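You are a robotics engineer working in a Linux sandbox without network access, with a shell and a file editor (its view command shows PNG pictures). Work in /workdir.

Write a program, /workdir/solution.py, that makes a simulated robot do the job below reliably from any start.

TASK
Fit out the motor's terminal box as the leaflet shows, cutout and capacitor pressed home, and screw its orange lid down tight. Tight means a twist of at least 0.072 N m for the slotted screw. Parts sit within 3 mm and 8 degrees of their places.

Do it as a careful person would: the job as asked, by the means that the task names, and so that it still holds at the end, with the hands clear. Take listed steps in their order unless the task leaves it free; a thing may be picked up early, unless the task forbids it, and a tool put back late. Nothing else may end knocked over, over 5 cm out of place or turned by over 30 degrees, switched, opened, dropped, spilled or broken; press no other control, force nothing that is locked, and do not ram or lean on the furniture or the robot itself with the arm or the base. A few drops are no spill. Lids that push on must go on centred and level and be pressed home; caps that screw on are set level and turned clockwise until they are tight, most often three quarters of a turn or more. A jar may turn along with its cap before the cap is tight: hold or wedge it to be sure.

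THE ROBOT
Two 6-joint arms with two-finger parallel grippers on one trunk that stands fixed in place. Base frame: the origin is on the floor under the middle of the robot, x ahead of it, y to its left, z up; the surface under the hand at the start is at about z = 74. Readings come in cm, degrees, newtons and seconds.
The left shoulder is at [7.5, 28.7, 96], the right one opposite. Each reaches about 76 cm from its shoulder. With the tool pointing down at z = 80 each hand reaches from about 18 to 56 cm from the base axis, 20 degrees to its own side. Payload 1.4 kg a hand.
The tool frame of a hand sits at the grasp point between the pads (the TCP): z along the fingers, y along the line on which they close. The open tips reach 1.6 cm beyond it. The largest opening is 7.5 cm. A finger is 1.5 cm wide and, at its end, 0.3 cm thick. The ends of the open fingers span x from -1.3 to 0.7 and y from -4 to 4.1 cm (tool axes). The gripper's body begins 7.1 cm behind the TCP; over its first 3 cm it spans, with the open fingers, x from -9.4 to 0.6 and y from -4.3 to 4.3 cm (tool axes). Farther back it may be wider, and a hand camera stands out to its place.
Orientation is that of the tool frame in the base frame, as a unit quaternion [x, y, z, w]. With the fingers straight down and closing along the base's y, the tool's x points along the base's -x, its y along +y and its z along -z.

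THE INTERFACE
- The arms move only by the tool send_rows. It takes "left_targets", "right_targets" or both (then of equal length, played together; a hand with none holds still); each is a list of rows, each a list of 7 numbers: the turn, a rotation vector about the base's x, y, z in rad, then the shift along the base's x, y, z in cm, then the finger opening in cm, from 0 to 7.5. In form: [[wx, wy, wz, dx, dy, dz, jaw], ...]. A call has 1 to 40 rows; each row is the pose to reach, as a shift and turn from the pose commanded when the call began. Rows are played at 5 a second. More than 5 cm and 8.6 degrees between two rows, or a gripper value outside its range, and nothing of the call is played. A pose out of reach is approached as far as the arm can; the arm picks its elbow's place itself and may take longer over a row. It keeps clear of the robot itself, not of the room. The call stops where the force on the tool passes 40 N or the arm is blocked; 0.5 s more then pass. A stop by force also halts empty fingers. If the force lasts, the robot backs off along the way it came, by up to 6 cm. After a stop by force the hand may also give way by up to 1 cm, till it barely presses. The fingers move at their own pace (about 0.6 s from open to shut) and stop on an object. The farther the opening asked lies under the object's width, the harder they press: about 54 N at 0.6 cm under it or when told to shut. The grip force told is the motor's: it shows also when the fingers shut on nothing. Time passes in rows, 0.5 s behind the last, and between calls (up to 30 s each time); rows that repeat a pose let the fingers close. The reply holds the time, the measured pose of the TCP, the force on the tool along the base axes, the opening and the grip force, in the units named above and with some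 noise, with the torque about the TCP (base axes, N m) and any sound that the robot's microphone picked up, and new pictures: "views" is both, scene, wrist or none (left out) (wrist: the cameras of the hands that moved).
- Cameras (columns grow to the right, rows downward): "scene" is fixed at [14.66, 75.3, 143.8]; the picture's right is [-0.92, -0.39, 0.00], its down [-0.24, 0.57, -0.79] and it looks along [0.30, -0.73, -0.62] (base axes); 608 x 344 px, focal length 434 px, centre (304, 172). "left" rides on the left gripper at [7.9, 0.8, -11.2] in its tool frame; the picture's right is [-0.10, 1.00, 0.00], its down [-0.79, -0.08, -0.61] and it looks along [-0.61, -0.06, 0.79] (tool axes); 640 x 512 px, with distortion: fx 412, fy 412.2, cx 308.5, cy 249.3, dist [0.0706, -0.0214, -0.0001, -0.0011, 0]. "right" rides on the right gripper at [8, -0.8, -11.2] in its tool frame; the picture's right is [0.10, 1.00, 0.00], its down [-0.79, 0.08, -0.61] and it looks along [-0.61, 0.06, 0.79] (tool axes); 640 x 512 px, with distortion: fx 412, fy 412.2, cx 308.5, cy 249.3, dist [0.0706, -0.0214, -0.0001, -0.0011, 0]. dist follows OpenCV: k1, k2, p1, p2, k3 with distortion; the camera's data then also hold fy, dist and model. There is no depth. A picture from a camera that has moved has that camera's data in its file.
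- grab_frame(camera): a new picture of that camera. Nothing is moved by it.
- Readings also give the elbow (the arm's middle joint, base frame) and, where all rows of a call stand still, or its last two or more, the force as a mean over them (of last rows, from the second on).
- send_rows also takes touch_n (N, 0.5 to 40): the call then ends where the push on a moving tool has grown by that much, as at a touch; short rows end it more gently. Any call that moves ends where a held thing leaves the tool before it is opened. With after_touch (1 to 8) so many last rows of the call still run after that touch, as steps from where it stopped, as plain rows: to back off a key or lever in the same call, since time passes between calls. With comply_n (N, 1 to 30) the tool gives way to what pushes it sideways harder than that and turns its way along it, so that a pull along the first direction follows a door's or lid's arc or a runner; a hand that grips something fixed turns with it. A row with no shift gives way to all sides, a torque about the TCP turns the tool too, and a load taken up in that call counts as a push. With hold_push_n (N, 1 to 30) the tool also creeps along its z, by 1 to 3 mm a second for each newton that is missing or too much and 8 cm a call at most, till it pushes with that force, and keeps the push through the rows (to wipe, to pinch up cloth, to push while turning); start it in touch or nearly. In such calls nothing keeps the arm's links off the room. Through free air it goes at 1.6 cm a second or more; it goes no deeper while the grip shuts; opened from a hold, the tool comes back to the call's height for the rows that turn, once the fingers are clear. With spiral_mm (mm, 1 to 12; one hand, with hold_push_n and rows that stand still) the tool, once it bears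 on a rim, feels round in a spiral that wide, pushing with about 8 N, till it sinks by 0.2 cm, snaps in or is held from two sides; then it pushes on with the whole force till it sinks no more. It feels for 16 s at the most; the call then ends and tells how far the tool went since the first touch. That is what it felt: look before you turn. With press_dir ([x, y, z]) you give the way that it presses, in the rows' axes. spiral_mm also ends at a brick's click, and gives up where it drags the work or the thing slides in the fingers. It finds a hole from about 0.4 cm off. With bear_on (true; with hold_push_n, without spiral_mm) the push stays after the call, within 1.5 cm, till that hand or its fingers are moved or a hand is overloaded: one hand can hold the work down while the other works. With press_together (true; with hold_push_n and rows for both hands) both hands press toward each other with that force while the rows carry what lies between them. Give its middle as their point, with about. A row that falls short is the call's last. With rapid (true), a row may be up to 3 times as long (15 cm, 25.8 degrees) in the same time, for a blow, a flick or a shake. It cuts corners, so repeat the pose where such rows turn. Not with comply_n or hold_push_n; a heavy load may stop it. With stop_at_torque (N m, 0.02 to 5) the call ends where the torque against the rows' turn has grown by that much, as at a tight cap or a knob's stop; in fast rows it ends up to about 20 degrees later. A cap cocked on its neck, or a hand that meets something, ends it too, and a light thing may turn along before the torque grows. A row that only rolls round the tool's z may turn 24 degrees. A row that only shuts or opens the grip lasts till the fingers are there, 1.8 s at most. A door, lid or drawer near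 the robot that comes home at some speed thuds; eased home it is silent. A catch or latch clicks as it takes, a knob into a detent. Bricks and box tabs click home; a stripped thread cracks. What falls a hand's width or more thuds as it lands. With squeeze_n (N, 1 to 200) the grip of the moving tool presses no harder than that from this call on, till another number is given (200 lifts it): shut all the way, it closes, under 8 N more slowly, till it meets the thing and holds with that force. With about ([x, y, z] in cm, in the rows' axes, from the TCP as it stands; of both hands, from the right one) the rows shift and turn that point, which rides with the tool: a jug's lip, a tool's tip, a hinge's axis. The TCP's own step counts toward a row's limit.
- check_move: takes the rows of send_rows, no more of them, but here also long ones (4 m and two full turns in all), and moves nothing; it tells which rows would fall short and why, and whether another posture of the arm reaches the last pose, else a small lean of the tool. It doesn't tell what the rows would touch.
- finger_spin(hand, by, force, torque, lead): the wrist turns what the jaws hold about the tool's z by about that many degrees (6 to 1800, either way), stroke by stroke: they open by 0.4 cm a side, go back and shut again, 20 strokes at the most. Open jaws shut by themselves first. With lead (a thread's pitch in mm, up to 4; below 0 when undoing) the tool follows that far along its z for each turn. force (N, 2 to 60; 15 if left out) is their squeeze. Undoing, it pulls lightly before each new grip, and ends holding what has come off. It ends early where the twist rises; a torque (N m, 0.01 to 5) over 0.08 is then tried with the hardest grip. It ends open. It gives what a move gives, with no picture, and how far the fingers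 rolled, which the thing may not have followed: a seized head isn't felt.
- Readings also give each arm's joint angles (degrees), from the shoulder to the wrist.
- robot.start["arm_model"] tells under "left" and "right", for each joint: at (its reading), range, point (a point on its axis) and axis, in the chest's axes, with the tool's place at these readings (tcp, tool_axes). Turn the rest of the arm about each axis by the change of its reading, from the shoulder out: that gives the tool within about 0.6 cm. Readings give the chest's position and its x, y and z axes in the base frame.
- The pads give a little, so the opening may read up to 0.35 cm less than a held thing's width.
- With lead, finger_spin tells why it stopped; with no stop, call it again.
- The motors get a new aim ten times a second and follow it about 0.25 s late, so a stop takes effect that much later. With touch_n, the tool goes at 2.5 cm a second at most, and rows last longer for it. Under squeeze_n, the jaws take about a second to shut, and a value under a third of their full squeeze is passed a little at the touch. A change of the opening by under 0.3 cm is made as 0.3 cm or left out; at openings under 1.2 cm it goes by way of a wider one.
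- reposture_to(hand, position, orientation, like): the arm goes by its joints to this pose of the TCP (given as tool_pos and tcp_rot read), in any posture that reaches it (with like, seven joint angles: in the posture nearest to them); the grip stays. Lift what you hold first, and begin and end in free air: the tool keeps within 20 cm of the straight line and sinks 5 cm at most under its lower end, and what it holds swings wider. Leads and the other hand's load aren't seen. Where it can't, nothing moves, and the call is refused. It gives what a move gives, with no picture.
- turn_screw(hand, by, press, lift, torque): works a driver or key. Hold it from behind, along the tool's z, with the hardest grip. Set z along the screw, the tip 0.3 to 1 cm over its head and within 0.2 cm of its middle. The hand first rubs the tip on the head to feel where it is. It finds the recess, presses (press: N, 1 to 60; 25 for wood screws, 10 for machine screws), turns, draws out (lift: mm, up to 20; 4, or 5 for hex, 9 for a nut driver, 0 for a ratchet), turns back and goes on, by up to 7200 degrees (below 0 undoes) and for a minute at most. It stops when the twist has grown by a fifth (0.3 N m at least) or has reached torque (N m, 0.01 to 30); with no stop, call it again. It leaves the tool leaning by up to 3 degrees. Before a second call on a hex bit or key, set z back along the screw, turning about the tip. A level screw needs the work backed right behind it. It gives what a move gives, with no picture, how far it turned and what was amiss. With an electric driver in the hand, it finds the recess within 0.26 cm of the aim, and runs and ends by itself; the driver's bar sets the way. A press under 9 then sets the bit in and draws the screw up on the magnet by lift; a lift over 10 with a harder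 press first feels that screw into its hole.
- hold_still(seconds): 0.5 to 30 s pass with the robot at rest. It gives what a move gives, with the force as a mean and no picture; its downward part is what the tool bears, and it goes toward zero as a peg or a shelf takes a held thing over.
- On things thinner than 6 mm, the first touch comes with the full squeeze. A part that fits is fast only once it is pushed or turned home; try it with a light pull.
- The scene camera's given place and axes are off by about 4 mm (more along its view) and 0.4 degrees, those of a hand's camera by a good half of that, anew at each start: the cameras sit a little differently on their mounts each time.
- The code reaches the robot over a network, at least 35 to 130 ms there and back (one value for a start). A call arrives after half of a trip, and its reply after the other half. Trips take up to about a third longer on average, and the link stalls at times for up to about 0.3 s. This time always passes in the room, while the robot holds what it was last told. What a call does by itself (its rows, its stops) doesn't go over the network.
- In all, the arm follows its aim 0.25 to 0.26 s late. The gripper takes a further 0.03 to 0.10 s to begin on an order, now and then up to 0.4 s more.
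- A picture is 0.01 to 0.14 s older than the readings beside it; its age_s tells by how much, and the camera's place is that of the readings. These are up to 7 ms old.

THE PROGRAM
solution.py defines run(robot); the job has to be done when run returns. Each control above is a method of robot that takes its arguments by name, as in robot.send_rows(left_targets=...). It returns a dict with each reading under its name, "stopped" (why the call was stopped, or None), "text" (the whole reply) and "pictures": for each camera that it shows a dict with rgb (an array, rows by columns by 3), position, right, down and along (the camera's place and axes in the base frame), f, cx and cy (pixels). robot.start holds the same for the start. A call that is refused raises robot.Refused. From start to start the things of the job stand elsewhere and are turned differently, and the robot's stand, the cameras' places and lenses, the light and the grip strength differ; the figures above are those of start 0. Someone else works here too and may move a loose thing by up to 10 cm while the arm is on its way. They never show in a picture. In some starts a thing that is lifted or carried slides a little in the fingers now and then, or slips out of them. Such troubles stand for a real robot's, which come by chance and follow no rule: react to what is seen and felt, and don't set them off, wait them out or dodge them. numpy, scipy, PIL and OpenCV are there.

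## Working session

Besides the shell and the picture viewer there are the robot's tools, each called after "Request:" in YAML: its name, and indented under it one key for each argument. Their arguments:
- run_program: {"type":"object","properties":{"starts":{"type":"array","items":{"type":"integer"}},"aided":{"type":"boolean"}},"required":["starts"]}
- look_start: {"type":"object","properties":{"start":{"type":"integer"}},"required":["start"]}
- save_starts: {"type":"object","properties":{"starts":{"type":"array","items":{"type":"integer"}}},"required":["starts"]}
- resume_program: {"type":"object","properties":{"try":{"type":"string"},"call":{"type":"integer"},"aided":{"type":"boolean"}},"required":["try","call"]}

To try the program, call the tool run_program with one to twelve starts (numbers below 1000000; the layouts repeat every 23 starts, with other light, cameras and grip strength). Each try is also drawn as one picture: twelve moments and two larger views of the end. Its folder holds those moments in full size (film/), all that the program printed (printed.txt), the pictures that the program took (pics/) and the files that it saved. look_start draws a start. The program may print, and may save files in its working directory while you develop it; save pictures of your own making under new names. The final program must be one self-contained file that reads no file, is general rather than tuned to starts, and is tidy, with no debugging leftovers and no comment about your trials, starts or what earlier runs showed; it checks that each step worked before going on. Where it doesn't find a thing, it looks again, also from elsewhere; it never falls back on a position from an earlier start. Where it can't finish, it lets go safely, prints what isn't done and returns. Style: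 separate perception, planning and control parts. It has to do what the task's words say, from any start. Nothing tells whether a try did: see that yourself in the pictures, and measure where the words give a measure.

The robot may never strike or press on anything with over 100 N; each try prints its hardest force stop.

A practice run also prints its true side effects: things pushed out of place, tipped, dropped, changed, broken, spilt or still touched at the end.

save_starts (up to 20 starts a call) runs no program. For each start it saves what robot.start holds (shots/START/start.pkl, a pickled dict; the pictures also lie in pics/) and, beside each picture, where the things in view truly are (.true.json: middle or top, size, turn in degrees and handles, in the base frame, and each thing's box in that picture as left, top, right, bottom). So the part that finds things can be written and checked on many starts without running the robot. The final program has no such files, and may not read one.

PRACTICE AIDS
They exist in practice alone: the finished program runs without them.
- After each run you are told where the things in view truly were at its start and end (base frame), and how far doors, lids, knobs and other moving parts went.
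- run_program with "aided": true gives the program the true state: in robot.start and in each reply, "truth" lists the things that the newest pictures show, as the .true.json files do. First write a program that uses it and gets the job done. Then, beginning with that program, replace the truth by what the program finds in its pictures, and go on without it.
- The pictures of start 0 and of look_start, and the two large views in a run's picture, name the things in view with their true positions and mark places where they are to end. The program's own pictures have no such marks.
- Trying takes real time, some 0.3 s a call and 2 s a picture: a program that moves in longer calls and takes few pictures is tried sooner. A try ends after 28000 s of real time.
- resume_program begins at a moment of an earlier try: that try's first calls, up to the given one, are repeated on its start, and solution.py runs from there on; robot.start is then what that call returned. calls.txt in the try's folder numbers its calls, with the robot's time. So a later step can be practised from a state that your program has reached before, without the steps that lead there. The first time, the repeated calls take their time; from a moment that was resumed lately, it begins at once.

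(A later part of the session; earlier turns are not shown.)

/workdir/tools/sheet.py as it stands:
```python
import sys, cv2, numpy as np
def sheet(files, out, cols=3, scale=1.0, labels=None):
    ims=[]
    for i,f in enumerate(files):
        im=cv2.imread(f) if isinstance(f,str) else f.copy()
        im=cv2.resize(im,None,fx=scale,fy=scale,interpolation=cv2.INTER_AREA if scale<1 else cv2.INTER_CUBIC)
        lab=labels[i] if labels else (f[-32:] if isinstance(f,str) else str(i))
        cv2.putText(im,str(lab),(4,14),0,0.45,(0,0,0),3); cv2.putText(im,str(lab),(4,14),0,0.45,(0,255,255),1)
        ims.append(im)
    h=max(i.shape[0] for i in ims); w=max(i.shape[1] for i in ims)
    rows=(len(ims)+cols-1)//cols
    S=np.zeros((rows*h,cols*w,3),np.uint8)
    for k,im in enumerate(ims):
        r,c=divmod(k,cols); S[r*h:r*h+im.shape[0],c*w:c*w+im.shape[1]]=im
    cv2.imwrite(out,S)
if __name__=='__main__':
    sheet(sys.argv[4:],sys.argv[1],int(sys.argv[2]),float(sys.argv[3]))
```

```bash
cd /workdir; cat src/60_job.py src/80_steps.py
```

```text
# ======================================================================================
# The job.
# ======================================================================================

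PARKED = {"left": np.radians([50, -25, 105, 70, 0, 0]), "right": np.radians([-50, -25, 105, 70, 0, 0])}
ABOVE_ALL = TABLE_Z + 22
HARDEST_PRESS, TIGHT_TORQUE, STROKE_PRESS = 37, 0.12, 0.25


class Workcell:
    """The two arms and all that is known about the bench; moves the arms through free air and looks."""

    def __init__(self, robot):
        self.robot, self.rng = robot, np.random.default_rng(0)
        self.hands = {name: Hand(robot, name) for name in HANDS}
        self.usable, self.out = list(self.hands.values()), list(self.hands.values())
        self.box, self.clutter, self.scene = None, None, None
        self.loose, self.placed, self.views, self.sightings = [], [], [], {}
        self.load, self.lost = None, []

    def space(self, hand, without=None, planned=True):
        """The room for a hand, with the other arm parked or, if not planned ahead, where it is."""
        other = next(h for h in self.hands.values() if h is not hand)
        things = arm_obstacles(other.arm, PARKED[other.name] if planned else other.posture, FULL_OPENING)
        if self.box is not None:
            things += motor_obstacles(self.box)
        if self.clutter is None:
            return Space(hand.arm, things, ABOVE_ALL)
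        things += [o for part, seat in self.placed for o in part_obstacles(part, self.box @ seat)]
        things += [o for thing in self.loose if thing is not without for o in part_obstacles(thing.part, thing.pose)]
        return Space(hand.arm, things + [self.clutter])

    def drive(self, hand, posture):
        if not hand.anchored:
            hand.anchor()
        balls = hand_balls(hand.name, max(hand.jaw, hand.opening))
        if self.load and self.load.hand is hand:
            balls = np.vstack([balls, carried_balls(self.load.part, self.load.grip)])
        path = plan_path(self.space(hand, planned=False), hand.posture, posture, balls, self.rng)
        if path is None:
            raise Trouble(f"no free path for the {hand.name} arm")
        hand.lead = np.zeros(6)
        hand.follow(path[1:] + [posture] * 3)

    def park(self, hand):
        if hand in self.out:
            self.drive(hand, PARKED[hand.name])
            self.out.remove(hand)

    def travel(self, hand, posture):
        """Moves a hand to a posture, with the other one out of the way."""
        for other in [h for h in self.out if h is not hand]:
            self.park(other)
        self.out = [hand]
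        self.drive(hand, posture)

    def visit(self, hand, postures):
        """Takes a picture from each of the postures that can be reached."""
        hand.jaw, views = FULL_OPENING, []
        for posture in tour(postures, hand.posture):
            try:
                self.travel(hand, posture)
            except Trouble:
                continue
            views.append(hand.look())
        return views

    def view_box(self, hand, count):
        space, middle = self.space(hand), self.box[:3, 3] - Z
        for distances in ((21, 32), (30, 45)):
            postures, cost = viewpoints(space, middle, distances, FULL_OPENING, self.rng, 55, count=5000, keep=1500)
            if len(postures) > 10:
                break
        used = [view.read for view, fit in self.sightings.items() if fit and view.hand == hand.name]
        self.views += self.visit(hand, spread_out(postures, cost, count, used))

    def calibrate(self):
        """Fits both arms' models and the box's pose to all pictures so far."""
        for hand in self.hands.values():
            own = [view for view in self.views if view.hand == hand.name]
            if len(own) > 2:
                hand.mount = find_mount(own[-12:])
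        for view in self.views:
            if view not in self.sightings:
                fit = sight_box(self.hands[view.hand].place(view))
                self.sightings[view] = fit and Fit(inverse(view.pose) @ fit.pose, fit.information)
        seen = {view: fit for view, fit in self.sightings.items() if fit}
        if not seen:
            raise Trouble("the terminal box is not where it was seen")
        poses = np.array([view.pose @ fit.pose for view, fit in seen.items()])
        apart = np.linalg.norm(poses[:, None, :3, 3] - poses[:, :3, 3], axis=2) + angle_between(poses[:, None], poses) / 3
        middle = int(apart.sum(1).argmin())
        seen = dict(item for item, near in zip(seen.items(), apart[middle] < 12) if near)
        self.box = frame(rz(heading(poses[middle, :3, 0])), (*poses[middle, :2, 3], RIM_Z))
        rows = [(view.hand, view.read, self.hands[view.hand].mount @ fit.pose, fit) for view, fit in seen.items()]
        arms, self.box, misses = calibrate(rows, self.box)
        for hand in self.hands.values():
            hand.arm = arms[hand.name]
            hand.wood = wood_colour([view for view in self.views if view.hand == hand.name], self.box)
        for view in self.views:
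            self.hands[view.hand].place(view)
        good = [row[0] for row, miss in zip(rows, misses) if miss < 6]
        self.usable = [hand for hand in self.hands.values() if good.count(hand.name) > 1]
        return misses

    def find_box(self):
        """Looks for the box with the scene camera and, if that doesn't show it, with the hands' cameras."""
        self.scene = View(self.robot.grab_frame(camera="scene")["pictures"]["scene"])
        score, pose = max((search_box(v) for v in (self.scene, View(self.robot.start["pictures"]["scene"]))), key=first)
        for bearing in (0, -35, 35, -70, 70):
            for hand in self.hands.values():
                if score > 0.45:
                    self.box = pose
                    return
                self.views += self.visit(hand, [np.radians([bearing, -15, 85, 70, 0, 0])])
                score, pose = search_box(self.views[-1])
        raise Trouble("the terminal box was not found")

    def bench_points(self, spacing=4.0, radius=44.0):
        steps = np.arange(-radius, radius + 1, spacing)
        points = np.array([(x, y, 0) for x in steps for y in steps if np.hypot(x, y) < radius])
        points += (*self.box[:2, 3], TABLE_Z)
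        reach = np.min([np.linalg.norm(points[:, :2] - base[:2], axis=1) for base in ARM_BASE.values()], 0)
        return points[(reach < 78) & (points[:, 0] > 8)]

    def lenses(self):
        return {view.hand: view for view in self.views if view.opening > FULL_OPENING - 0.5}

    def survey(self):
        for hand in self.hands.values():
            self.park(hand)
        self.find_box()
        for hand in self.hands.values():
            self.view_box(hand, 5)
        self.calibrate()
        spaces = [self.space(hand) for hand in self.usable]
        sweep = plan_sweep(spaces, self.lenses(), self.views, self.bench_points(), self.box, self.rng)
        for hand in sorted(self.usable, key=lambda h: h not in self.out):
            self.views += self.visit(hand, sweep[hand.name])
        self.calibrate()

    def map_bench(self, wanted):
        self.clutter, self.loose = Clutter(self.box), []
        self.take_stock(self.study(self.views), wanted)

    def study(self, views):
        """Enters pictures into the map, and returns the groups of spots that they show."""
        spots = []
        for view in views:
            self.clutter.carve(view)
            spots += find_spots(view, self.box)
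        self.clutter.rebuild()
        return group_spots([spot for spot in spots if self.clutter.on_top(spot.place)])

    def take_stock(self, groups, wanted):
        found = assign([g for g in groups if not any(thing.shows_as(g[0]) for thing in self.loose)], wanted, self.box)
        for thing in found:
            self.clutter.explain(thing.part.shape, thing.pose)
        self.clutter.rebuild()
        self.loose += found
        return found

    def look_at(self, place, distance, earlier=(), along=None, hands=None):
        """A picture of a place from a side unlike those of earlier ones, if possible along a level direction."""
        for distances in ((distance, 1.3 * distance), (1.3 * distance, 2 * distance), (2 * distance, 55)):
            options = []
            for hand in hands or self.usable:
                postures, cost = viewpoints(self.space(hand), place, distances, FULL_OPENING, self.rng, count=4000)
                sights = unit(place - (hand.arm.forward(postures) @ hand.mount)[:, :3, 3])
                cost += 0.01 * np.linalg.norm((postures - hand.posture) * JOINT_REACH, axis=1) + 0.4 * (hand not in self.out)
                for view in earlier:
                    cost += 3 * np.exp(-8 * np.sum((sights - unit(place - view.pose[:3, 3])) ** 2, 1))
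                if along is not None:
                    cost -= 4 * np.minimum(np.abs(sights @ along), 0.65)
                options += [(cost[k], hand, postures[k]) for k in np.argsort(cost)[:2]]
            for _, hand, posture in sorted(options, key=first):
                seen = self.visit(hand, [posture])
                if seen:
                    return seen[0]
        raise Trouble(f"no view of {np.round(place[:2])} can be had")

    def inspect(self, thing):
        """Looks at a loose part from close by till it is clear how it lies; returns whether it is still there."""
        part, views, spots, seen = thing.part, [], [], None
        for _ in range(4):
            along = thing.pose[:3, 1] if part is CAPACITOR else None
            views.append(self.look_at(thing.pose[:3, 3], max(17, 3.2 * part.radius), views, along))
            spots += [g[0] for g in self.study(views[-1:]) if thing.shows_as(g[0])]
            seen = spots and recognise(sorted(spots, key=lambda spot: -spot.clearness), part, self.box)
            if seen and seen.score > 0.6 and seen.lead > (0.1 if part is CAPACITOR else 0.03):
                break
            if not seen and len(views) > 1:
                break
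        if not seen or seen.score < 0.55:
            self.lose(thing)
            return False
        thing.rest, thing.pose = seen.rest, seen.pose
        return True

    def lose(self, thing):
        self.loose.remove(thing)
        self.lost.append(thing.pose[:3, 3])

    def search(self, part):
        """Looks for a part around the place where something was lost, and then all over the bench."""
        views = []
        while self.lost:
            place = np.array([*self.lost.pop()[:2], TABLE_Z])
            for _ in range(3):
                with contextlib.suppress(Trouble):
                    views.append(self.look_at(place, 28, views))
                if self.take_stock(self.study(views), [part]):
                    return
        sweep = plan_sweep([self.space(h) for h in self.usable], self.lenses(), views, self.bench_points(), self.box, self.rng)
        for hand in sorted(self.usable, key=lambda h: h not in self.out):
            views += self.visit(hand, sweep[hand.name])
        self.take_stock(self.study(views), [part])

    def locate(self, part):
        """A loose part of this kind that has just been seen from close by."""
        for searches in range(3):
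            if searches:
                self.search(part)
            for thing in sorted((t for t in self.loose if t.part is part), key=lambda t: -t.score):
                if self.inspect(thing):
                    return thing
        raise Missing(f"no {part.name} was found")


class Job(Fitter):
    """The leaflet's steps, each tried till it is seen to have worked."""

    def __init__(self, robot):
        super().__init__(robot)
        self.holes = [frame(pos=hole + LID_PLATE * Z) for hole in HOLES]

    def persist(self, step, tries=8):
        """Does a step, and starts it over after any trouble that may be mended."""
        for attempt in range(tries):
            try:
                if attempt:
                    self.recover()
                return step()
            except Trouble as trouble:
                if isinstance(trouble, Missing) or attempt == tries - 1:
                    raise
                print(f"Trying again: {trouble}.")

    def bring(self, part, seats):
        """Fetches a part, if need be by way of other places on the bench, and sets it into one of the seats."""
        for _ in range(5):
            thing = self.locate(part)
            move = self.plan(thing, seats)
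            try:
                self.pick(thing, move)
                if move.final:
                    return self.insert(move.target)
                self.put_down(move.target)
            finally:
                self.clutter.slack = 0.0
        raise Trouble(f"the {part.name} does not get any nearer to its place")

    def seated(self, part, site, seat):
        """The pose of a part in its seat's frame, from a picture by the hand that set it and then from elsewhere."""
        views = [site.sight([])]
        for _ in range(3):
            pose = find_seated(views[-1], part, site.pose @ seat, site.screens())
            if pose is not None and np.linalg.norm((pose - site.pose @ seat)[:3, 3]) < 0.3:
                return inverse(site.pose @ seat) @ pose
            views.append(self.look_at((self.box @ seat)[:3, 3], 18, views))
            site = self.site(self.hands[views[-1].hand])
            site.fit_to(views[-1])
        self.lost.append(self.box[:3, 3])
        raise Trouble(f"the {part.name} is not in its place")

    def install(self, part):
        site, seat = self.bring(part, part.seats)
        snapped = site.hand.snapped
        self.seated(part, site, seat)
        self.placed.append((part, seat))
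        return seat, snapped

    def fit(self, part):
        seat, snapped = self.persist(functools.partial(self.install, part))

        def press():
            if not self.press_home(part, seat):
                raise Trouble(f"the {part.name} has not snapped home")

        if SEATINGS[part].snaps and not snapped:
            self.persist(press, 4)

    def start_screw(self):
        free = [hole for hole in self.holes if not any(np.allclose(hole[:2, 3], seat[:2, 3]) for _, seat in self.placed)]
        site, seat = self.bring(SCREW, [hole @ turn for hole in free for turn in SCREW.seats])
        self.seated(SCREW, site, seat @ shift(z=SCREW_STANDS))
        self.placed.append((SCREW, seat @ shift(z=SCREW_STANDS)))

    def tighten(self, hole):
        others = [(part, seat) for part, seat in self.placed if not np.allclose(hole[:2, 3], seat[:2, 3])]
        everything, self.placed = self.placed, others
        plan = plan_strokes([self.space(hand) for hand in self.usable], (self.box @ hole)[:3, 3])
        self.placed = everything
        if plan is None:
            raise Missing("a screw cannot be reached for turning")
        hand = self.hands[plan[0]]
        hand.jaw = STROKE_OPENING
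        self.travel(hand, hand.arm.solve(shift(z=STROKE_LIFT + 1) @ plan[1][0]))
        driver = Driver(self.site(hand), hole, inverse(self.box) @ plan[1])
        if not driver.tighten(1.4 * 360 * (SCREW_STANDS - SCREW_SEATED) / THREAD_PITCH):
            raise Trouble("a screw does not get tight")
        hand.reach(shift(z=1.5) @ hand.pose)

    def steps(self):
        yield "looking over the bench", lambda: (self.persist(self.survey, 3), self.map_bench(list(PARTS) + [SCREW] * 3))
        for part in FITTINGS + (LID,):
            yield f"fitting the {part.name}", functools.partial(self.fit, part)
        for number in range(len(self.holes)):
            yield f"setting screw {number + 1}", functools.partial(self.persist, self.start_screw)
        for number in (0, 3, 1, 2):
            yield f"tightening screw {number + 1}", functools.partial(self.persist, lambda n=number: self.tighten(self.holes[n]), 4)
```

```bash
cd /workdir; cat src/70_fitting.py; cat dev/lib.py dev/harness.py dev/tracer.py dev/exp21.py
```

```text
class Load:
    """A part in a hand: its grip is its pose in the tool's frame."""

    def __init__(self, hand, part, grip, width):
        self.hand, self.part, self.grip, self.width = hand, part, grip, width

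    def felt(self):
        return -0.36 < self.hand.opening - self.width < 0.25

    def check(self, view, screens=()):
        """Makes sure that the part is still held; returns whether it has moved in the fingers."""
        fit = fit_held(view, self.part, self.grip, screens)
        if not self.felt() or fit.share < 0.45:
            raise Trouble(f"the {self.part.name} is not in the fingers as it should be")
        before = view.tool @ self.grip
        ends = np.array([self.part.low, self.part.high])
        moved = np.abs(view.project(ends, fit.pose) - view.project(ends, before)).max() > 2.0
        if moved:
            self.grip = inverse(view.tool) @ fit.pose
        return moved


class Site:
    """The box, or the lid once it is on, as one arm's camera last saw it, with the parts that are in it."""

    def __init__(self, hand, pose, placed):
        self.hand, self.pose = hand, pose
        self.shape = LID.shape if any(part is LID for part, _ in placed) else BOX
        self.parts = [(part.shape, seat) for part, seat in placed if self.shape is BOX]

    def screens(self):
        return [(shape, self.pose @ seat) for shape, seat in self.parts + [(self.shape, np.eye(4))]]

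    def sight(self, held=()):
        """Takes a picture and fits the site's pose to it; held lists shapes and their grips."""
        return self.fit_to(self.hand.look(), held)

    def fit_to(self, view, held=()):
        screens = self.screens()[:-1] + [(shape, view.tool @ grip) for shape, grip in held]
        start = best_shift(view, self.shape, self.pose, 1.2, screens)
        self.fit = fit_shape(view, self.shape, start, belief(0.7, 0.5), (7, 5, 3, 2, 2), screens=screens)
        if self.fit.share < 0.45 or self.fit.count < 25:
            raise Trouble("the box does not look as expected")
        self.pose = self.fit.pose
        return view


class Approach:
    """A held part on its way to a seat. Offsets are those of its lowest point, in the site's axes."""

    def __init__(self, load, site, seat, rng):
        self.load, self.hand, self.site, self.seat, self.rng = load, load.hand, site, seat, rng
        self.seating, self.doubt = SEATINGS[load.part], None

    def tool(self, offset):
        return self.site.pose @ shift(*offset) @ self.seat @ inverse(self.load.grip)

    def offset(self):
        foot = [self.load.part.low * Z]
        return (apply(inverse(self.site.pose) @ self.hand.pose @ self.load.grip, foot) - apply(self.seat, foot))[0]

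    def sight(self):
        view = self.site.sight([(self.load.part.shape, self.load.grip)])
        if self.load.check(view, self.site.screens()) or self.doubt is None:
            sight = unit((view.tool @ self.load.grip - view.pose)[:3, 3]) @ self.site.pose[:3, :3]
            self.doubt = Doubt(sight, self.rng)

    def shake_in(self):
        """Pushes straight down on a part that is part of the way in, and rocks it a little."""
        for newtons in (3, 6):
            here = self.offset()
            for sway in (0.25 * X, -0.25 * X, 0.25 * Y, -0.25 * Y, 0 * Z):
                self.hand.bear(self.tool(here + sway - 0.3 * Z), (self.site.pose @ self.seat)[:3, 3], newtons, 1)
            if self.offset()[2] < self.seating.inside - 0.25:
                break
        self.sight()

    def find_way_in(self, tries=30):
        """Touches down lightly till the part sinks past the height at which a miss is stopped, correcting the
        command each time by a share of the miss that the camera saw. Returns the command for the seat."""
        seating, entry = self.seating, max(self.seating.ledges)
        self.hand.reach(self.tool((0, 0, entry + 0.7)), 0.3)
        self.sight()
        aim, doubt = np.zeros(3), None
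        for count in range(tries):
            if doubt is not self.doubt:
                doubt, command, since = self.doubt, self.tool(aim), count
            command[2, 3] = self.tool(aim)[2, 3]
            self.hand.dip(command, *((entry + 0.7, min(seating.ledges) - 0.65) if count > since else (entry + 1, entry + 0.5)))
            self.sight()
            if seating.inside <= (self.offset() - aim)[2] < entry - 0.2:
                self.shake_in()
            last, miss = aim, self.offset() - aim
            if miss[2] < seating.inside and abs(miss[1]) < seating.slack * (1 + count / 10):
                return command
            if miss[2] >= seating.inside and count > since:
                self.doubt.stopped_at(self.offset(), seating.ledges)
                aim = self.doubt.aim(self.rng)
            command[:3, 3] += self.site.pose[:3, :3] @ (aim - last - max(0.4, 1 / (1 + 0.4 * (count - since))) * miss)
        raise Trouble(f"the {self.load.part.name} does not go in")

    def lower(self, command):
        """Lowers the part that has found its way in, and pushes on it."""
        if self.seating.push:
            heights = np.arange(min(self.seating.ledges) - 0.65, -0.1, -0.3)
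            self.hand.follow([self.hand.arm.solve(shift(z=z) @ command) for z in (*heights, -0.1)])
        for newtons in np.arange(3, self.seating.push + 1, 3):
            if not self.hand.snapped:
                self.hand.bear(shift(z=-0.1) @ command, (self.site.pose @ self.seat)[:3, 3], newtons)
        self.hand.ease()


class Driver:
    """Turns one screw home with the fingertips, stroke by stroke."""

    def __init__(self, site, hole, tools):
        self.site, self.hand, self.hole, self.tools = site, site.hand, hole, tools
        self.commands, self.sure = None, 0

    def miss(self):
        """How far the fingertips are from where a stroke begins."""
        return (apply(self.hand.pose, [TIP_Z * Z]) - apply(self.site.pose @ self.tools[0], [TIP_Z * Z]))[0]

    def take_hold(self):
        """Comes down around the head and shuts the fingers on it; the camera checks the first landings."""
        hand = self.hand
        for count in range(8):
            hand.dip(self.commands[0], STROKE_LIFT, -STROKE_PRESS)
            if self.sure < 2 or np.linalg.norm(self.miss()[:2]) > 0.15:
                self.site.sight()
                miss = self.miss()
                self.commands[:, :2, 3] -= (0.8 if count == self.sure == 0 else 0.5) * miss[:2]
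                self.commands[:, 2, 3] = (self.site.pose @ self.tools)[:, 2, 3]
                self.sure = self.sure + 1 if np.linalg.norm(miss[:2]) < 0.12 else 0
                if np.linalg.norm(miss[:2]) > 0.2:
                    continue
            hand.set_jaw(0)
            if 0.6 < hand.opening < 1.1:
                return
            self.sure = 0
            hand.set_jaw(STROKE_OPENING)
        raise Trouble("a screw's head cannot be gripped")

    def stroke(self):
        """One turn and the way back; returns the degrees turned and whether the twist ended the turn."""
        hand, tight = self.hand, False
        self.take_hold()
        postures, began = hand.arm.solve(shift(z=-STROKE_PRESS) @ self.commands), hand.pose
        try:
            hand.follow([*postures[1:], postures[-1]], stop_at_torque=TIGHT_TORQUE)
        except Stopped as stop:
            tight, self.sure = "torque" in str(stop), min(self.sure, 1)
        reached = int(np.argmin(np.linalg.norm(postures - hand.posture, axis=1)))
        turned = angle_between(began, self.commands[0]) * 0 + 5.0 * reached if hand.opening > 0.6 else 0.0
        hand.set_jaw(STROKE_OPENING)
        hand.follow(hand.arm.solve(shift(z=STROKE_LIFT) @ self.commands[[reached, *range(reached, -1, -1)]]))
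        return turned, tight and turned < 45

    def tighten(self, degrees):
        """Strokes till the twist has stopped two of them in a row; False if these degrees don't lead to that."""
        self.site.sight()
        self.commands, stops = self.site.pose @ self.tools, 0
        while degrees > 0 and stops < 2:
            turned, tight = self.stroke()
            degrees, stops = degrees - max(turned, 30), stops + 1 if tight else 0
        return stops == 2


class Fitter(Workcell):
    """Takes the parts from the bench and puts them into their places."""

    def pick(self, thing, move):
        hand, part = self.hands[move.hand], thing.part
        hand.jaw = min(move.width + BENCH_SPARE, FULL_OPENING)
        self.travel(hand, hand.arm.solve(shift(z=BENCH_RISE) @ thing.pose @ move.tool))
        pose = find_again(hand.look(), thing)
        if pose is None:
            raise Trouble(f"the {part.name} is no longer where it was")
        hand.settle(shift(z=0.8) @ pose @ move.tool, (0.1, 0.1, 0.3), 3)
        hand.reach(shift(z=-0.35 * (part is SCREW)) @ pose @ move.tool, 0.3)
        hand.set_jaw(0)
        grip = inverse(move.tool)
        grip[[0, 2], 3] = (inverse(hand.pose) @ pose)[[0, 2], 3]
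        self.load = Load(hand, part, grip, move.width)
        if not self.load.felt():
            self.let_go(BENCH_RISE, BENCH_SPARE)
            raise Trouble(f"the fingers did not close on the {part.name} as they should")
        self.loose.remove(thing)
        hand.reach(shift(z=BENCH_RISE) @ hand.pose)
        hand.rest()
        view = hand.look()
        self.load.grip = inverse(view.tool) @ fit_held(view, part, grip).pose
        self.load.check(view)

    def let_go(self, rise, spare):
        hand, width = self.load.hand, max(self.load.width, self.load.hand.opening)
        hand.set_jaw(width + spare)
        self.load = None
        hand.reach(shift(z=rise) @ hand.pose, 0.3)
        hand.rest()

    def put_down(self, station):
        """Sets the held part down on the bench."""
        load, hand = self.load, self.load.hand
        self.travel(hand, hand.arm.solve(shift(z=station.rise) @ station.pose @ inverse(load.grip)))
        with contextlib.suppress(Trouble):
            load.check(hand.look())
        if not load.felt():
            raise Trouble(f"the {load.part.name} has slipped out of the fingers")
        hand.reach(shift(z=-0.7) @ station.pose @ inverse(load.grip), 0.15)
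        hand.ease()
        rest = int(np.argmax([rest[2, :3] @ station.pose[2, :3] for rest in load.part.rests]))
        self.loose.append(Thing(load.part, rest, hand.pose @ load.grip))
        self.let_go(station.rise, station.spare)

    def site(self, hand):
        return Site(hand, self.box, self.placed)

    def insert(self, station):
        """Sets the held part into its seat and lets go; returns the site as last seen, and the seat."""
        load, seating = self.load, SEATINGS[self.load.part]
        seat = shift(z=-seating.release) @ inverse(self.box) @ station.pose
        approach = Approach(load, self.site(load.hand), seat, self.rng)
        self.travel(load.hand, load.hand.arm.solve(approach.tool(seating.above * Z)))
        approach.sight()
        load.hand.snapped = False
        approach.lower(approach.find_way_in())
        self.let_go(station.rise, station.spare)
        return approach.site, seat

    def press_home(self, part, seat):
        """Presses on a part's top with the fingertips, harder and harder till it is heard to snap."""
        opening, sunk = (1.4, 0.25) if part is CAPACITOR else (0.0, 0.0)
        top = seat[:3, 3] + (part.high - sunk) * Z
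        plan = plan_press([self.space(hand) for hand in self.usable], self.box @ shift(*top), HARDEST_PRESS, opening)
        if plan is None:
            raise Missing(f"the {part.name} cannot be reached for pressing")
        hand, tool = self.hands[plan[0]], inverse(self.box) @ plan[1]
        hand.jaw, hand.snapped, site = opening, False, self.site(hand)
        self.travel(hand, hand.arm.solve(shift(z=3) @ self.box @ tool))
        site.sight()
        hand.settle(shift(z=0.9) @ site.pose @ tool, (0.08, 0.08, 0.2), 3)
        hand.reach(shift(z=-0.25) @ site.pose @ tool, 0.15)
        with contextlib.suppress(Stopped):
            for newtons in np.arange(4, HARDEST_PRESS + 1, 3):
                if not hand.snapped:
                    hand.bear(shift(z=-0.25) @ site.pose @ tool, apply(site.pose, [top])[0], newtons)
        hand.follow([hand.arm.solve(site.pose @ tool)], 0.5)
        hand.reach(shift(z=3) @ site.pose @ tool, 0.3)
        return hand.snapped

    def plan(self, thing, seats):
        """The first move that brings a loose part towards one of the seats."""
        part, seating = thing.part, SEATINGS[thing.part]
        spare, touch = {LID: (1.2, 0.1), SCREW: (0.7, 0.0)}.get(part, (0.5, 0.1))
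        goals = [Station(self.box @ shift(z=seating.release) @ s, spare, seating.above - seating.release, touch) for s in seats]
        spaces = [self.space(hand, thing) for hand in self.usable]
        stops = functools.partial(bench_stops, part, range(thing.rest + 1), spaces[0], self.clutter, self.box)
        for self.clutter.slack in (0.0, 0.7, 1.5, 30.0):
            moves = plan_moves(part, on_bench(part, thing.pose), goals, stops, spaces)
            if moves:
                return moves[0]
        raise Missing(f"there is no way to bring the {part.name} to its place")

    def recover(self):
        """After trouble: lifts the hand clear and, if it still holds a part, sets that down on the bench."""
        for hand in self.out:
            with contextlib.suppress(Stopped):
                hand.lead = np.zeros(6)
                hand.reach(shift(z=np.clip(RIM_Z + 5 - hand.pose[2, 3], 0, 3)) @ hand.pose, 0.3)
                hand.rest()
        load = self.load
        if load and load.hand.opening > 0.25:
            space, grasp = self.space(load.hand), Grasps(inverse(load.grip)[None], np.array([load.width]), [0])
            stops = bench_stops(load.part, range(len(load.part.rests)), space, self.clutter, self.box)
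            costs = [stop.costs(space, grasp, True)[0] + 3 * (stop.pose[2, 2] < 0.9) for stop in stops]
            self.put_down(stops[int(np.argmin(costs))])
        elif load:
            self.lost.append(load.hand.pose[:3, 3])
            self.load = None
import glob,sys
sys.path[:0]=['/workdir/tools','/workdir/dev']
for _f in sorted(glob.glob('/workdir/src/*.py')): exec(compile(open(_f).read(),_f,'exec'))
np.set_printoptions(precision=2,suppress=True,linewidth=170)
def overlay(view,items,sc=2,crop=None,gamma=1):
    im=cv2.resize((255*(view.rgb[...,::-1]/255.)**gamma).astype(np.uint8),None,fx=sc,fy=sc,interpolation=cv2.INTER_CUBIC)
    for k,(shape,pose) in enumerate(items):
        s=silhouette(view,shape,pose); eye=(inverse(pose)@view.pose)[:3,3]
        if len(shape.edges): s=np.vstack([s,shape.edges[~shape.hides(shape.edges[:,:3],eye)]])
        for u in (view.project(s[:,:3],pose)+.5)*sc-.5:
            if np.abs(u).max()<1e4: cv2.circle(im,tuple(int(v) for v in (u*16).round()),10,[(0,255,0),(255,255,0),(255,0,255)][k%3],-1,cv2.LINE_AA,4)
    if crop is not None:
        u,v,w,h=crop; u=int(np.clip(u-w//2,0,view.size[0]-w)); v=int(np.clip(v-h//2,0,view.size[1]-h))
        im=im[int(v*sc):int((v+h)*sc),int(u*sc):int((u+w)*sc)]
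    return im
import lib, pickle, io, os, time, json
from lib import *
class Spy:
    """wraps the robot: counts calls, logs replies, keeps the truth"""
    def __init__(s,robot,n=0):
        s.r=robot; s.start=robot.start; s.n=n; s.log=[]; s.Refused=robot.Refused; s.truth=robot.start.get('truth'); s.t=robot.start.get('time',0); s.last=robot.start; s.tag=''
    def __getattr__(s,k):
        f=getattr(s.r,k)
        def call(**kw):
            r=f(**kw); s.n+=1
            if r.get('pictures') and 'truth' in r: s.truth=r['truth']
            s.t=r.get('time',s.t); s.last=r
            extra=note(r)
            if extra and k!='grab_frame': print(f'  [{s.n} t={s.t}] {extra[:260]}')
            q={a:b for a,b in r.items() if a!='pictures'}
            if r.get('pictures'): q['pictures']={c:{**p,'rgb':cv2.imencode('.png',p['rgb'])[1]} for c,p in r['pictures'].items()}
            s.log.append((s.n,k,kw,q,s.tag))
            return r
        return call
    def save(s): pickle.dump(s.log,open('spy.pkl','wb'))
    def true(s,name): return [t for t in s.truth or [] if name in t['name']]
def note(r):
    return ' | '.join(l for l in r['text'].split('\n') if l.strip() and not any(l.startswith(p) for p in ('time:','left_','right_','chest','stops so far','left joints','right joints')))
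BYNAME={p.name:p for p in PARTS}
class P(pickle.Pickler):
    def persistent_id(s,o): return 'robot' if isinstance(o,Spy) else o.name if isinstance(o,Part) else None
def dump(obj,spy,name):
    with open(f'{name}.ck','wb') as f: P(f).dump((spy.n,obj))
    print(f'CHECKPOINT {name} call {spy.n} t={spy.t}')
def load(path,spy):
    class U(pickle.Unpickler):
        def persistent_load(s,i): return spy if i=='robot' else BYNAME[i]
    n,obj=U(open(path,'rb')).load()
    if spy: spy.n=n
    return obj
def spylog(run):
    L=pickle.load(open(f'/workdir/runs/{run}/spy.pkl','rb'))
    for e in L:
        for p in e[3].get('pictures',{}).values(): p['rgb']=cv2.imdecode(p['rgb'],1)
    return L
def save_overlay(name,view,items,centre=None,size=200,sc=3):
    crop=None if centre is None else (*view.project(np.array([centre]))[0],size,size)
    cv2.imwrite(f'{name}.jpg',overlay(view,items,sc if crop else 1,crop,.65))
def true_box(spy):
    m=spy.true('motor')[0]; return frame(rz(m['yaw']+90),[*m['centre'][:2],88.6])@shift(0,.9,0)
def resume(robot,path):
    spy=Spy(robot); c=load(path,spy)
    for h in c.hands.values(): h.take(spy.start)
    return spy,c
from harness import *
import traceback
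def tw(P): t=twist(P); return np.r_[np.degrees(t[:3]),t[3:]]
def lean(P): return int(np.degrees(np.arccos(-P[2,2]))*(1 if P[2,0]>0 else -1))
KEY={BLOCK:'block',CUTOUT:'cutout',CAPACITOR:'capac',GROMMET:'grommet',LID:'lid',SCREW:'slotted'}
S=type('S',(),{})(); S.pics=True; S.verbose=True
def truth(part):
    m=[t for t in S.c.truth if 'motor' in t['name']][0]; B=frame(rz(m['yaw']+90),[*m['centre'][:2],88.6])@shift(0,.9,0)
    return [(*apply(inverse(B),[t['centre']])[0].round(1).tolist(),t['tilt'],wrap(t['yaw']-m['yaw'])) for t in S.spy.true(KEY[part]) if t['centre'][2]>80]
def after(owner,name,fn):
    f=getattr(owner,name)
    def g(*a,**k):
        r=f(*a,**k); fn(r,*a,**k); return r
    setattr(owner,name,g)
def keep(r,h): S.view=r
after(Hand,'look',keep)
def on_sight(r,A):
    v=S.view; f=fit_held(v,A.load.part,A.load.grip,A.site.screens())
    if S.verbose: print(f'  {S.spy.n} aim',getattr(S,'aim',0),'off',A.offset(),f'site {A.site.fit.share:.2f} part {f.share:.2f}',(inverse(v.tool)@f.pose)[[0,2],3],*truth(A.load.part)[-1:])
    if S.pics: save_overlay(f'{S.spy.n}_{KEY[A.load.part]}',v,[(A.site.shape,A.site.pose),(A.load.part.shape,v.tool@A.load.grip)],(v.tool@A.load.grip)[:3,3],200,2)
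after(Approach,'sight',on_sight)
after(Doubt,'aim',lambda r,*a:setattr(S,'aim',r))
after(Hand,'bear',lambda r,h,p,pt,n,rows=2:S.verbose and rows==2 and print(f'  bear {n}',(h.pose-p)[:3,3],h.force))
def on_again(r,v,t):
    print(' again',None if r is None else tw(inverse(t.pose)@r)[2:])
    if S.pics: save_overlay(f'{S.spy.n}_pre',v,[(t.part.shape,t.pose if r is None else r)],t.pose[:3,3],200,2)
after(lib,'find_again',on_again)
def on_pick(r,c,t,mv):
    print(f'picked {t.part.name} {mv.hand} w{mv.width} lean {lean(t.pose@mv.tool)}/{lean(mv.target.pose@mv.tool)} cost {mv.cost:.1f}',inverse(mv.tool)[:3,3],c.load.grip[:3,3],c.load.hand.opening)
    if S.pics: save_overlay(f'{S.spy.n}_held',S.view,[(t.part.shape,S.view.tool@c.load.grip)],(S.view.tool@c.load.grip)[:3,3],200,2)
after(Fitter,'pick',on_pick)
def revive(robot,path):
    spy,c=resume(robot,path); c.__class__=Job; c.__dict__.setdefault('lost',[]); c.holes=[frame(pos=hole+LID_PLATE*Z) for hole in HOLES]; S.spy,S.c=spy,c; c.load=getattr(c,'load',None)
    for h in c.hands.values(): h.snapped=False; h.anchored=True
    if not getattr(c,'sag',0): c.sightings={}; c.calibrate(); c.sag=1
    return spy,c
def start(robot,n):
    spy,c=revive(robot,f'/workdir/runs/{"027" if n==8 else "028"}_start{n}/survey.ck')
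    for h in c.hands.values():
        own=[v for v in c.views if v.hand==h.name]; h.wood=wood_colour(own,c.box)
        for v in own: h.place(v)
    c.map_bench(list(PARTS)+[SCREW]*3); return spy,c
from tracer import *
after(Job,'seated',lambda r,c,p,s,seat:print('seated',p.name,tw(r),truth(p)))
def run(robot):
    try:
        spy,c=revive(robot,'/workdir/runs/046_start6/done_capac.ck'); c.placed[2]=(CAPACITOR,CAPACITOR.seats[0])
        for k,(name,step) in enumerate(list(c.steps())[4:7]): S.verbose=k>0; step(); dump(c,spy,f'step{k+4}')
    except Exception: traceback.print_exc(limit=-3)
```

```bash
cd /workdir; cat runs/051_start6/printed.txt | cut -c1-300 | head -70; sed -n '465,535p' runs/051_start6/calls.txt | cut -c1-170
```

```text
 again [-0.28  0.1  -0.09  0.3 ]
picked grommet right w1.4 lean -15/-15 cost 5.5 [ 0.03 -0.    1.15] [0.   0.01 1.17] 1.3
seated grommet [-0.59 -0.24 -0.72 -0.06  0.01  0.04] [(0.0, -6.3, -1.0, 0, 0.0)]
CHECKPOINT step4 call 468 t=553.3
 again [-0.18 -0.15  0.07  0.06]
picked lid right w5.7 lean -30/-30 cost 8.3 [ 0.65 -0.    2.15] [ 0.71 -0.01  2.03] 5.63
  [481 t=576.0] heard: thud | stopped in row 1 (right hand): the held thing left the tool; the commanded pose is now the measured one
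Trying again: stopped in row 1 (right hand): the held thing left the tool; the commanded pose is now the measured one.
 again [-0.33 -0.37  0.    0.05]
picked lid right w5.7 lean -30/-30 cost 8.3 [ 0.65 -0.    2.15] [ 0.86 -0.    2.32] 5.65
Trying again: the box does not look as expected.
 again [-0.39 -0.28 -0.13  0.03]
picked lid right w5.7 lean -30/-30 cost 8.3 [ 0.65 -0.    2.15] [ 0.82 -0.08  2.27] 5.65
Trying again: the box does not look as expected.
  [531 t=658.2] heard: thud | stopped in row 20 (right hand): the held thing left the tool; the commanded pose is now the measured one
Trying again: stopped in row 20 (right hand): the held thing left the tool; the commanded pose is now the measured one.
Traceback (most recent call last):
  File "/workdir/src/80_steps.py", line 50, in install
    site, seat = self.bring(part, part.seats)
                 ~~~~~~~~~~^^^^^^^^^^^^^^^^^^
  File "/workdir/src/80_steps.py", line 26, in bring
    move = self.plan(thing, seats)
  File "/workdir/src/70_fitting.py", line 265, in plan
    raise Missing(f"there is no way to bring the {part.name} to its place")
lib.Missing: there is no way to bring the lid to its place
465 551.0 s send_rows
466 552.4 s send_rows
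467 553.3 s send_rows
468 553.4 s grab_frame
469 558.2 s send_rows
470 558.3 s grab_frame
471 563.7 s send_rows
472 563.7 s grab_frame
473 564.8 s send_rows
474 565.6 s send_rows
475 566.4 s send_rows
476 567.8 s send_rows
477 568.8 s send_rows
478 569.7 s send_rows
479 569.8 s grab_frame
480 575.4 s send_rows
481 576.0 s send_rows
482 576.7 s reposture_to
483 577.5 s send_rows
484 578.4 s send_rows
485 582.7 s send_rows
486 582.8 s grab_frame
487 587.7 s send_rows
488 590.1 s send_rows
489 590.1 s grab_frame
490 595.6 s send_rows
491 596.5 s send_rows
492 596.7 s grab_frame
493 597.9 s send_rows
494 598.8 s send_rows
495 600.3 s send_rows
496 601.3 s send_rows
497 602.2 s send_rows
498 602.3 s grab_frame
499 607.4 s send_rows
500 608.1 s send_rows
501 608.2 s grab_frame
502 609.1 s send_rows
503 610.0 s send_rows
504 615.0 s send_rows
505 617.2 s send_rows
506 617.2 s grab_frame
507 619.0 s send_rows
508 619.8 s send_rows
509 620.8 s send_rows
510 621.9 s send_rows
511 622.9 s send_rows
512 627.6 s send_rows
513 629.4 s send_rows
514 629.4 s grab_frame
515 635.0 s send_rows
516 636.8 s send_rows
517 636.8 s grab_frame
518 637.9 s send_rows
519 638.9 s send_rows
520 639.7 s send_rows
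521 640.4 s send_rows
522 641.9 s send_rows
523 642.9 s send_rows
524 643.8 s send_rows
525 643.9 s grab_frame
526 648.9 s send_rows
527 650.8 s send_rows
528 650.9 s grab_frame
529 651.8 s send_rows
530 652.7 s send_rows
531 658.2 s send_rows
532 659.0 s reposture_to
533 659.7 s send_rows
534 660.7 s send_rows
535 665.3 s send_rows
```

```bash
cd /workdir/runs/051_start6; python ../../tools/sheet.py ../../tmp/a.png 3 1 472_pre.jpg 479_held.jpg 492_pre.jpg 498_held.jpg 517_pre.jpg 525_held.jpg
```

```text
(no output)
```

View /workdir/runs/051_start6/film.png

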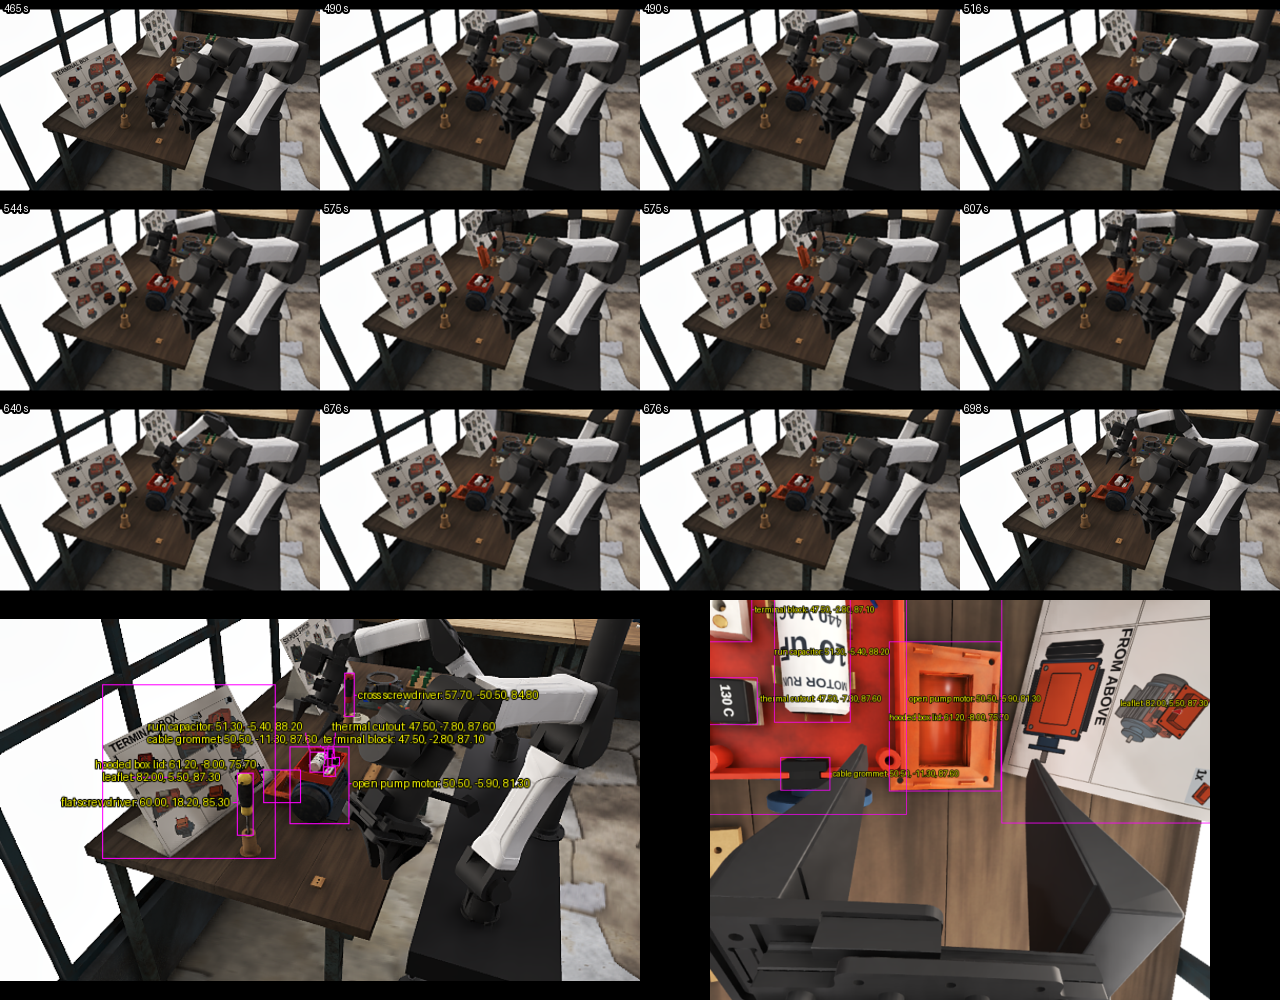

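View /workdir/tmp/a.png

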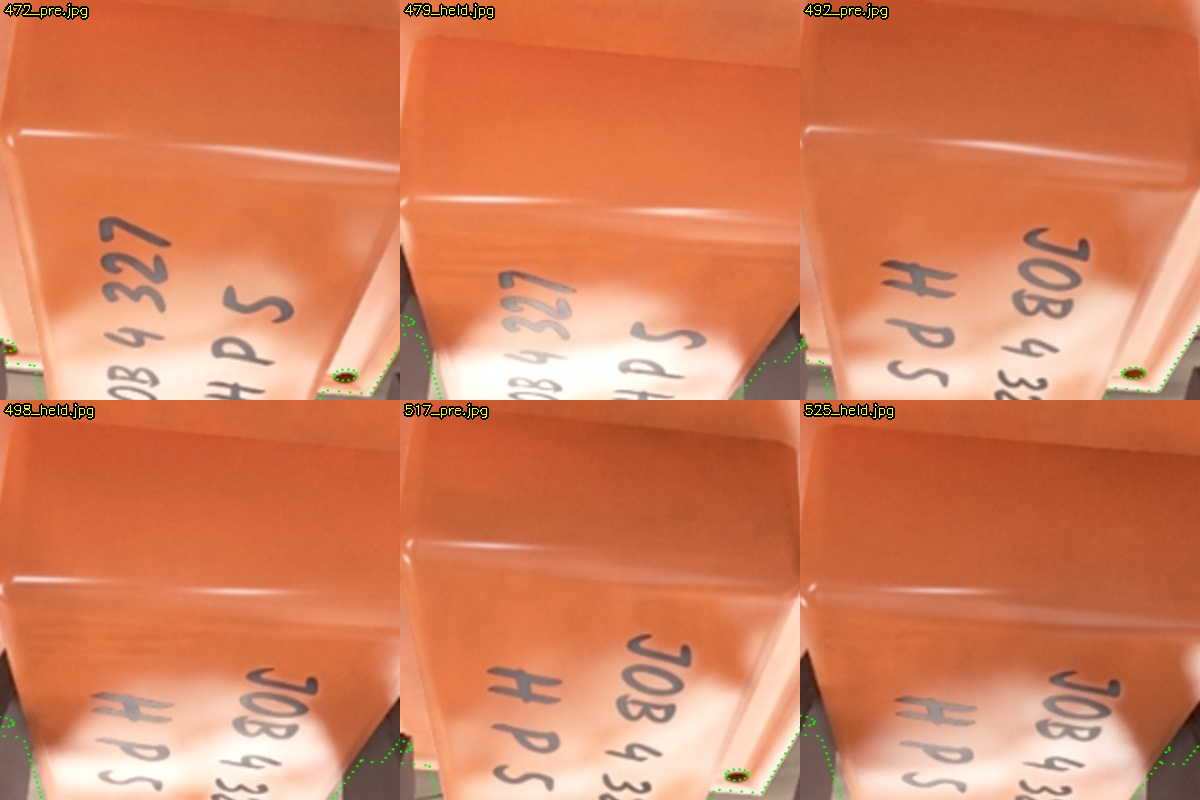

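```bash
cd /workdir/runs/051_start6; ls film; python ../../tools/sheet.py ../../tmp/b.png 3 0.66 pics/503_right.png pics/505_right.png pics/507_right.png pics/521_right.png pics/523_right.png pics/530_right.png; cat ../../dev/exp4.py | head -80
```

```text
00_465s.png
01_490s.png
02_490s.png
03_516s.png
04_544s.png
05_575s.png
06_575s.png
07_607s.png
08_640s.png
09_676s.png
10_676s.png
11_698s.png
from exp3 import *
def goview(w,h,target,dist,steep=50,skip=None,aim=(0,-.27)):
    Q,c=viewpoints(space(w,h,skip),np.array(target,float),dist,7.5,rng,steep,aim)
    j=np.argmin(c+.02*np.linalg.norm((Q-h.posture)*JOINT_REACH,axis=1)); travel(w,h,Q[j],None,skip); return h.look()
def hold(h,n=2): h.send([h.command]*n)
def run(robot):
    spy=Spy(robot)
    try:
        w=load('/workdir/runs/014_start4/cal.ck',spy)
        i=[k for k,(p,q) in enumerate(w.loose) if p is LID][0]; pose=w.loose[i][1]; pose[2,3]=74.4
        sp=[space(w,h,i) for h in w.hands.values()]
        mv=plan_moves(LID,Station(pose,2,2.5),[Station(w.box@g,.5,2) for g in LID.seats],lambda:[],sp)[0]; h=w.hands[mv.hand]
        v=goview(w,h,pose[:3,3],(25,30),30,i); f=refit(v,LID,pose,60); print('far',f.share,tw(inverse(pose)@f.pose)); save_overlay('far',v,[(LID.shape,f.pose)])
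        w.loose[i]=(LID,LID.resting(0,f.pose[:3,3],heading(f.pose[:3,0])))
        h,g=pick(w,spy,i,mv); goal=mv.target.pose; T=goal@inverse(g)
        away=-unit(T[:3,0]*(1,1,0))
        travel(w,h,h.arm.solve(frame(pos=5*away+3*Z)@T),carried_balls(LID,g),i)
        v=h.look(); g,fl=inhand(v,LID,g); cov=v.paint(LID.shape,fl.pose,3)
        f=fit_shape(v,BOX,w.box,belief(1,.5),(10,6,4,3,2),covered=cov); print('box',f.share,f.count,tw(inverse(w.box)@f.pose),'lid',fl.share,g[:3,3])
        save_overlay(f'{spy.n}_box',v,[(BOX,f.pose),(LID.shape,fl.pose)])
        goal=f.pose@inverse(w.box)@goal; T=goal@inverse(g)
        h.reach(shift(z=1.5)@T); h.settle(shift(z=.8)@T,(.05,.05,.2),5); print((h.pose-T)[:3,3])
        h.reach(shift(z=-.5)@T); print('down',tw(inverse(goal)@h.pose@g),h.force)
        h.set_jaw(6.5); h.reach(shift(z=4)@h.pose); v=h.look(); print(spy.true('lid'),spy.true('motor'))
        fl=fit_shape(v,LID.shape,goal,belief(1,.5),(8,5,3,2)); print('lid after',fl.share,tw(inverse(goal)@fl.pose)); save_overlay(f'{spy.n}_lid',v,[(LID.shape,fl.pose)])
        w.loose[i]=(LID,w.box); out=[]; h.jaw=7.5
        snap(w,spy,h,apply(w.box,HOLES)[0],(14,16),'h0',want=[-Z],out=out); snap(w,spy,h,apply(w.box,HOLES)[1],(14,16),'h1',want=[-Z],out=out)
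        for k,(n,v,t) in enumerate(out): save_overlay(n,v,[],apply(w.box,HOLES)[k],100,6)
        travel(w,h,PARK[h.name]); dump(w,spy,'lid')
    except Exception: traceback.print_exc()
    spy.save()
```

View /workdir/tmp/b.png

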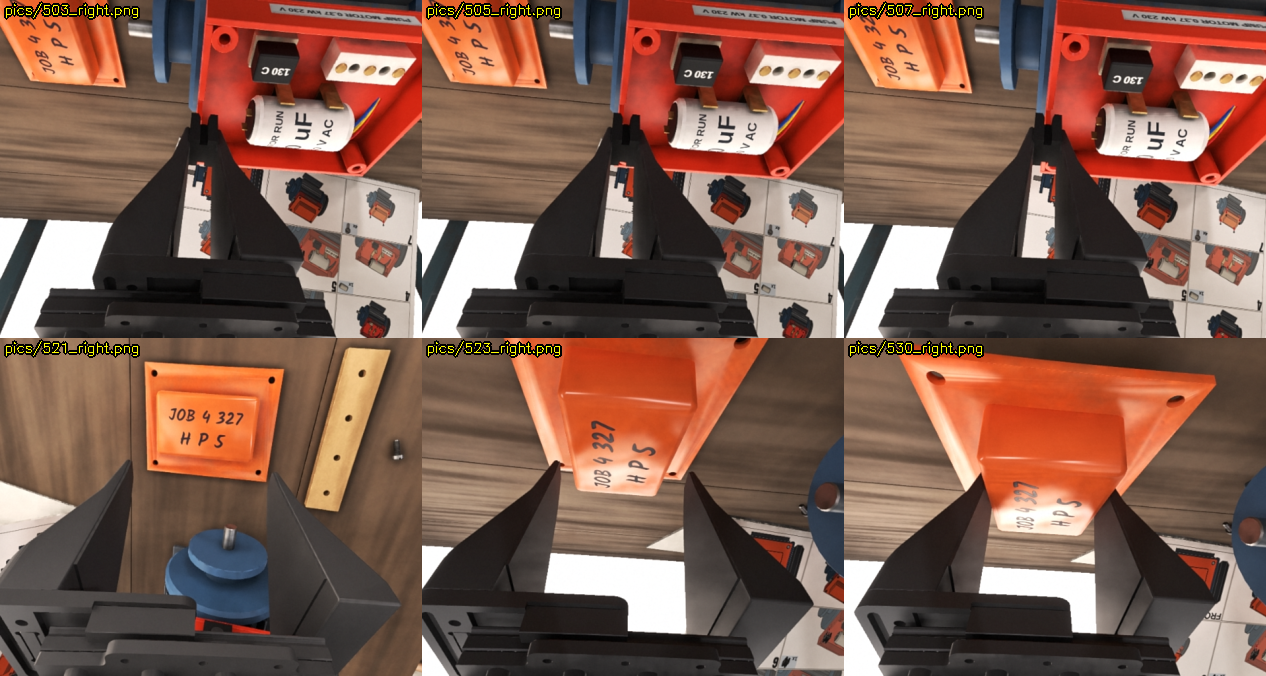

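```bash
cd /workdir/runs/051_start6; python - <<'E'
import cv2,numpy as np
a=[cv2.resize(cv2.imread(f'film/{n}.png')[0:200,200:450],None,fx=2,fy=2,interpolation=cv2.INTER_CUBIC) for n in ('05_575s','07_607s','08_640s')]
print(cv2.imread('film/05_575s.png').shape)
cv2.imwrite('../../tmp/a.png',np.hstack(a))
E
ls pics | grep png | tr '\n' ' '; python ../../tools/sheet.py ../../tmp/b.png 3 0.66 pics/538_right.png pics/541_right.png pics/544_right.png pics/550_right.png pics/554_right.png pics/579_right.png
```

```text
(400, 640, 3)
484_right.png 487_right.png 490_right.png 498_right.png 503_right.png 505_right.png 507_right.png 510_right.png 519_right.png 521_right.png 523_right.png 530_right.png 538_right.png 541_right.png 544_right.png 550_right.png 554_right.png 559_right.png 567_right.png 570_right.png 579_right.png 582_right.png 591_right.png 597_right.png 600_right.png 603_right.png 
```

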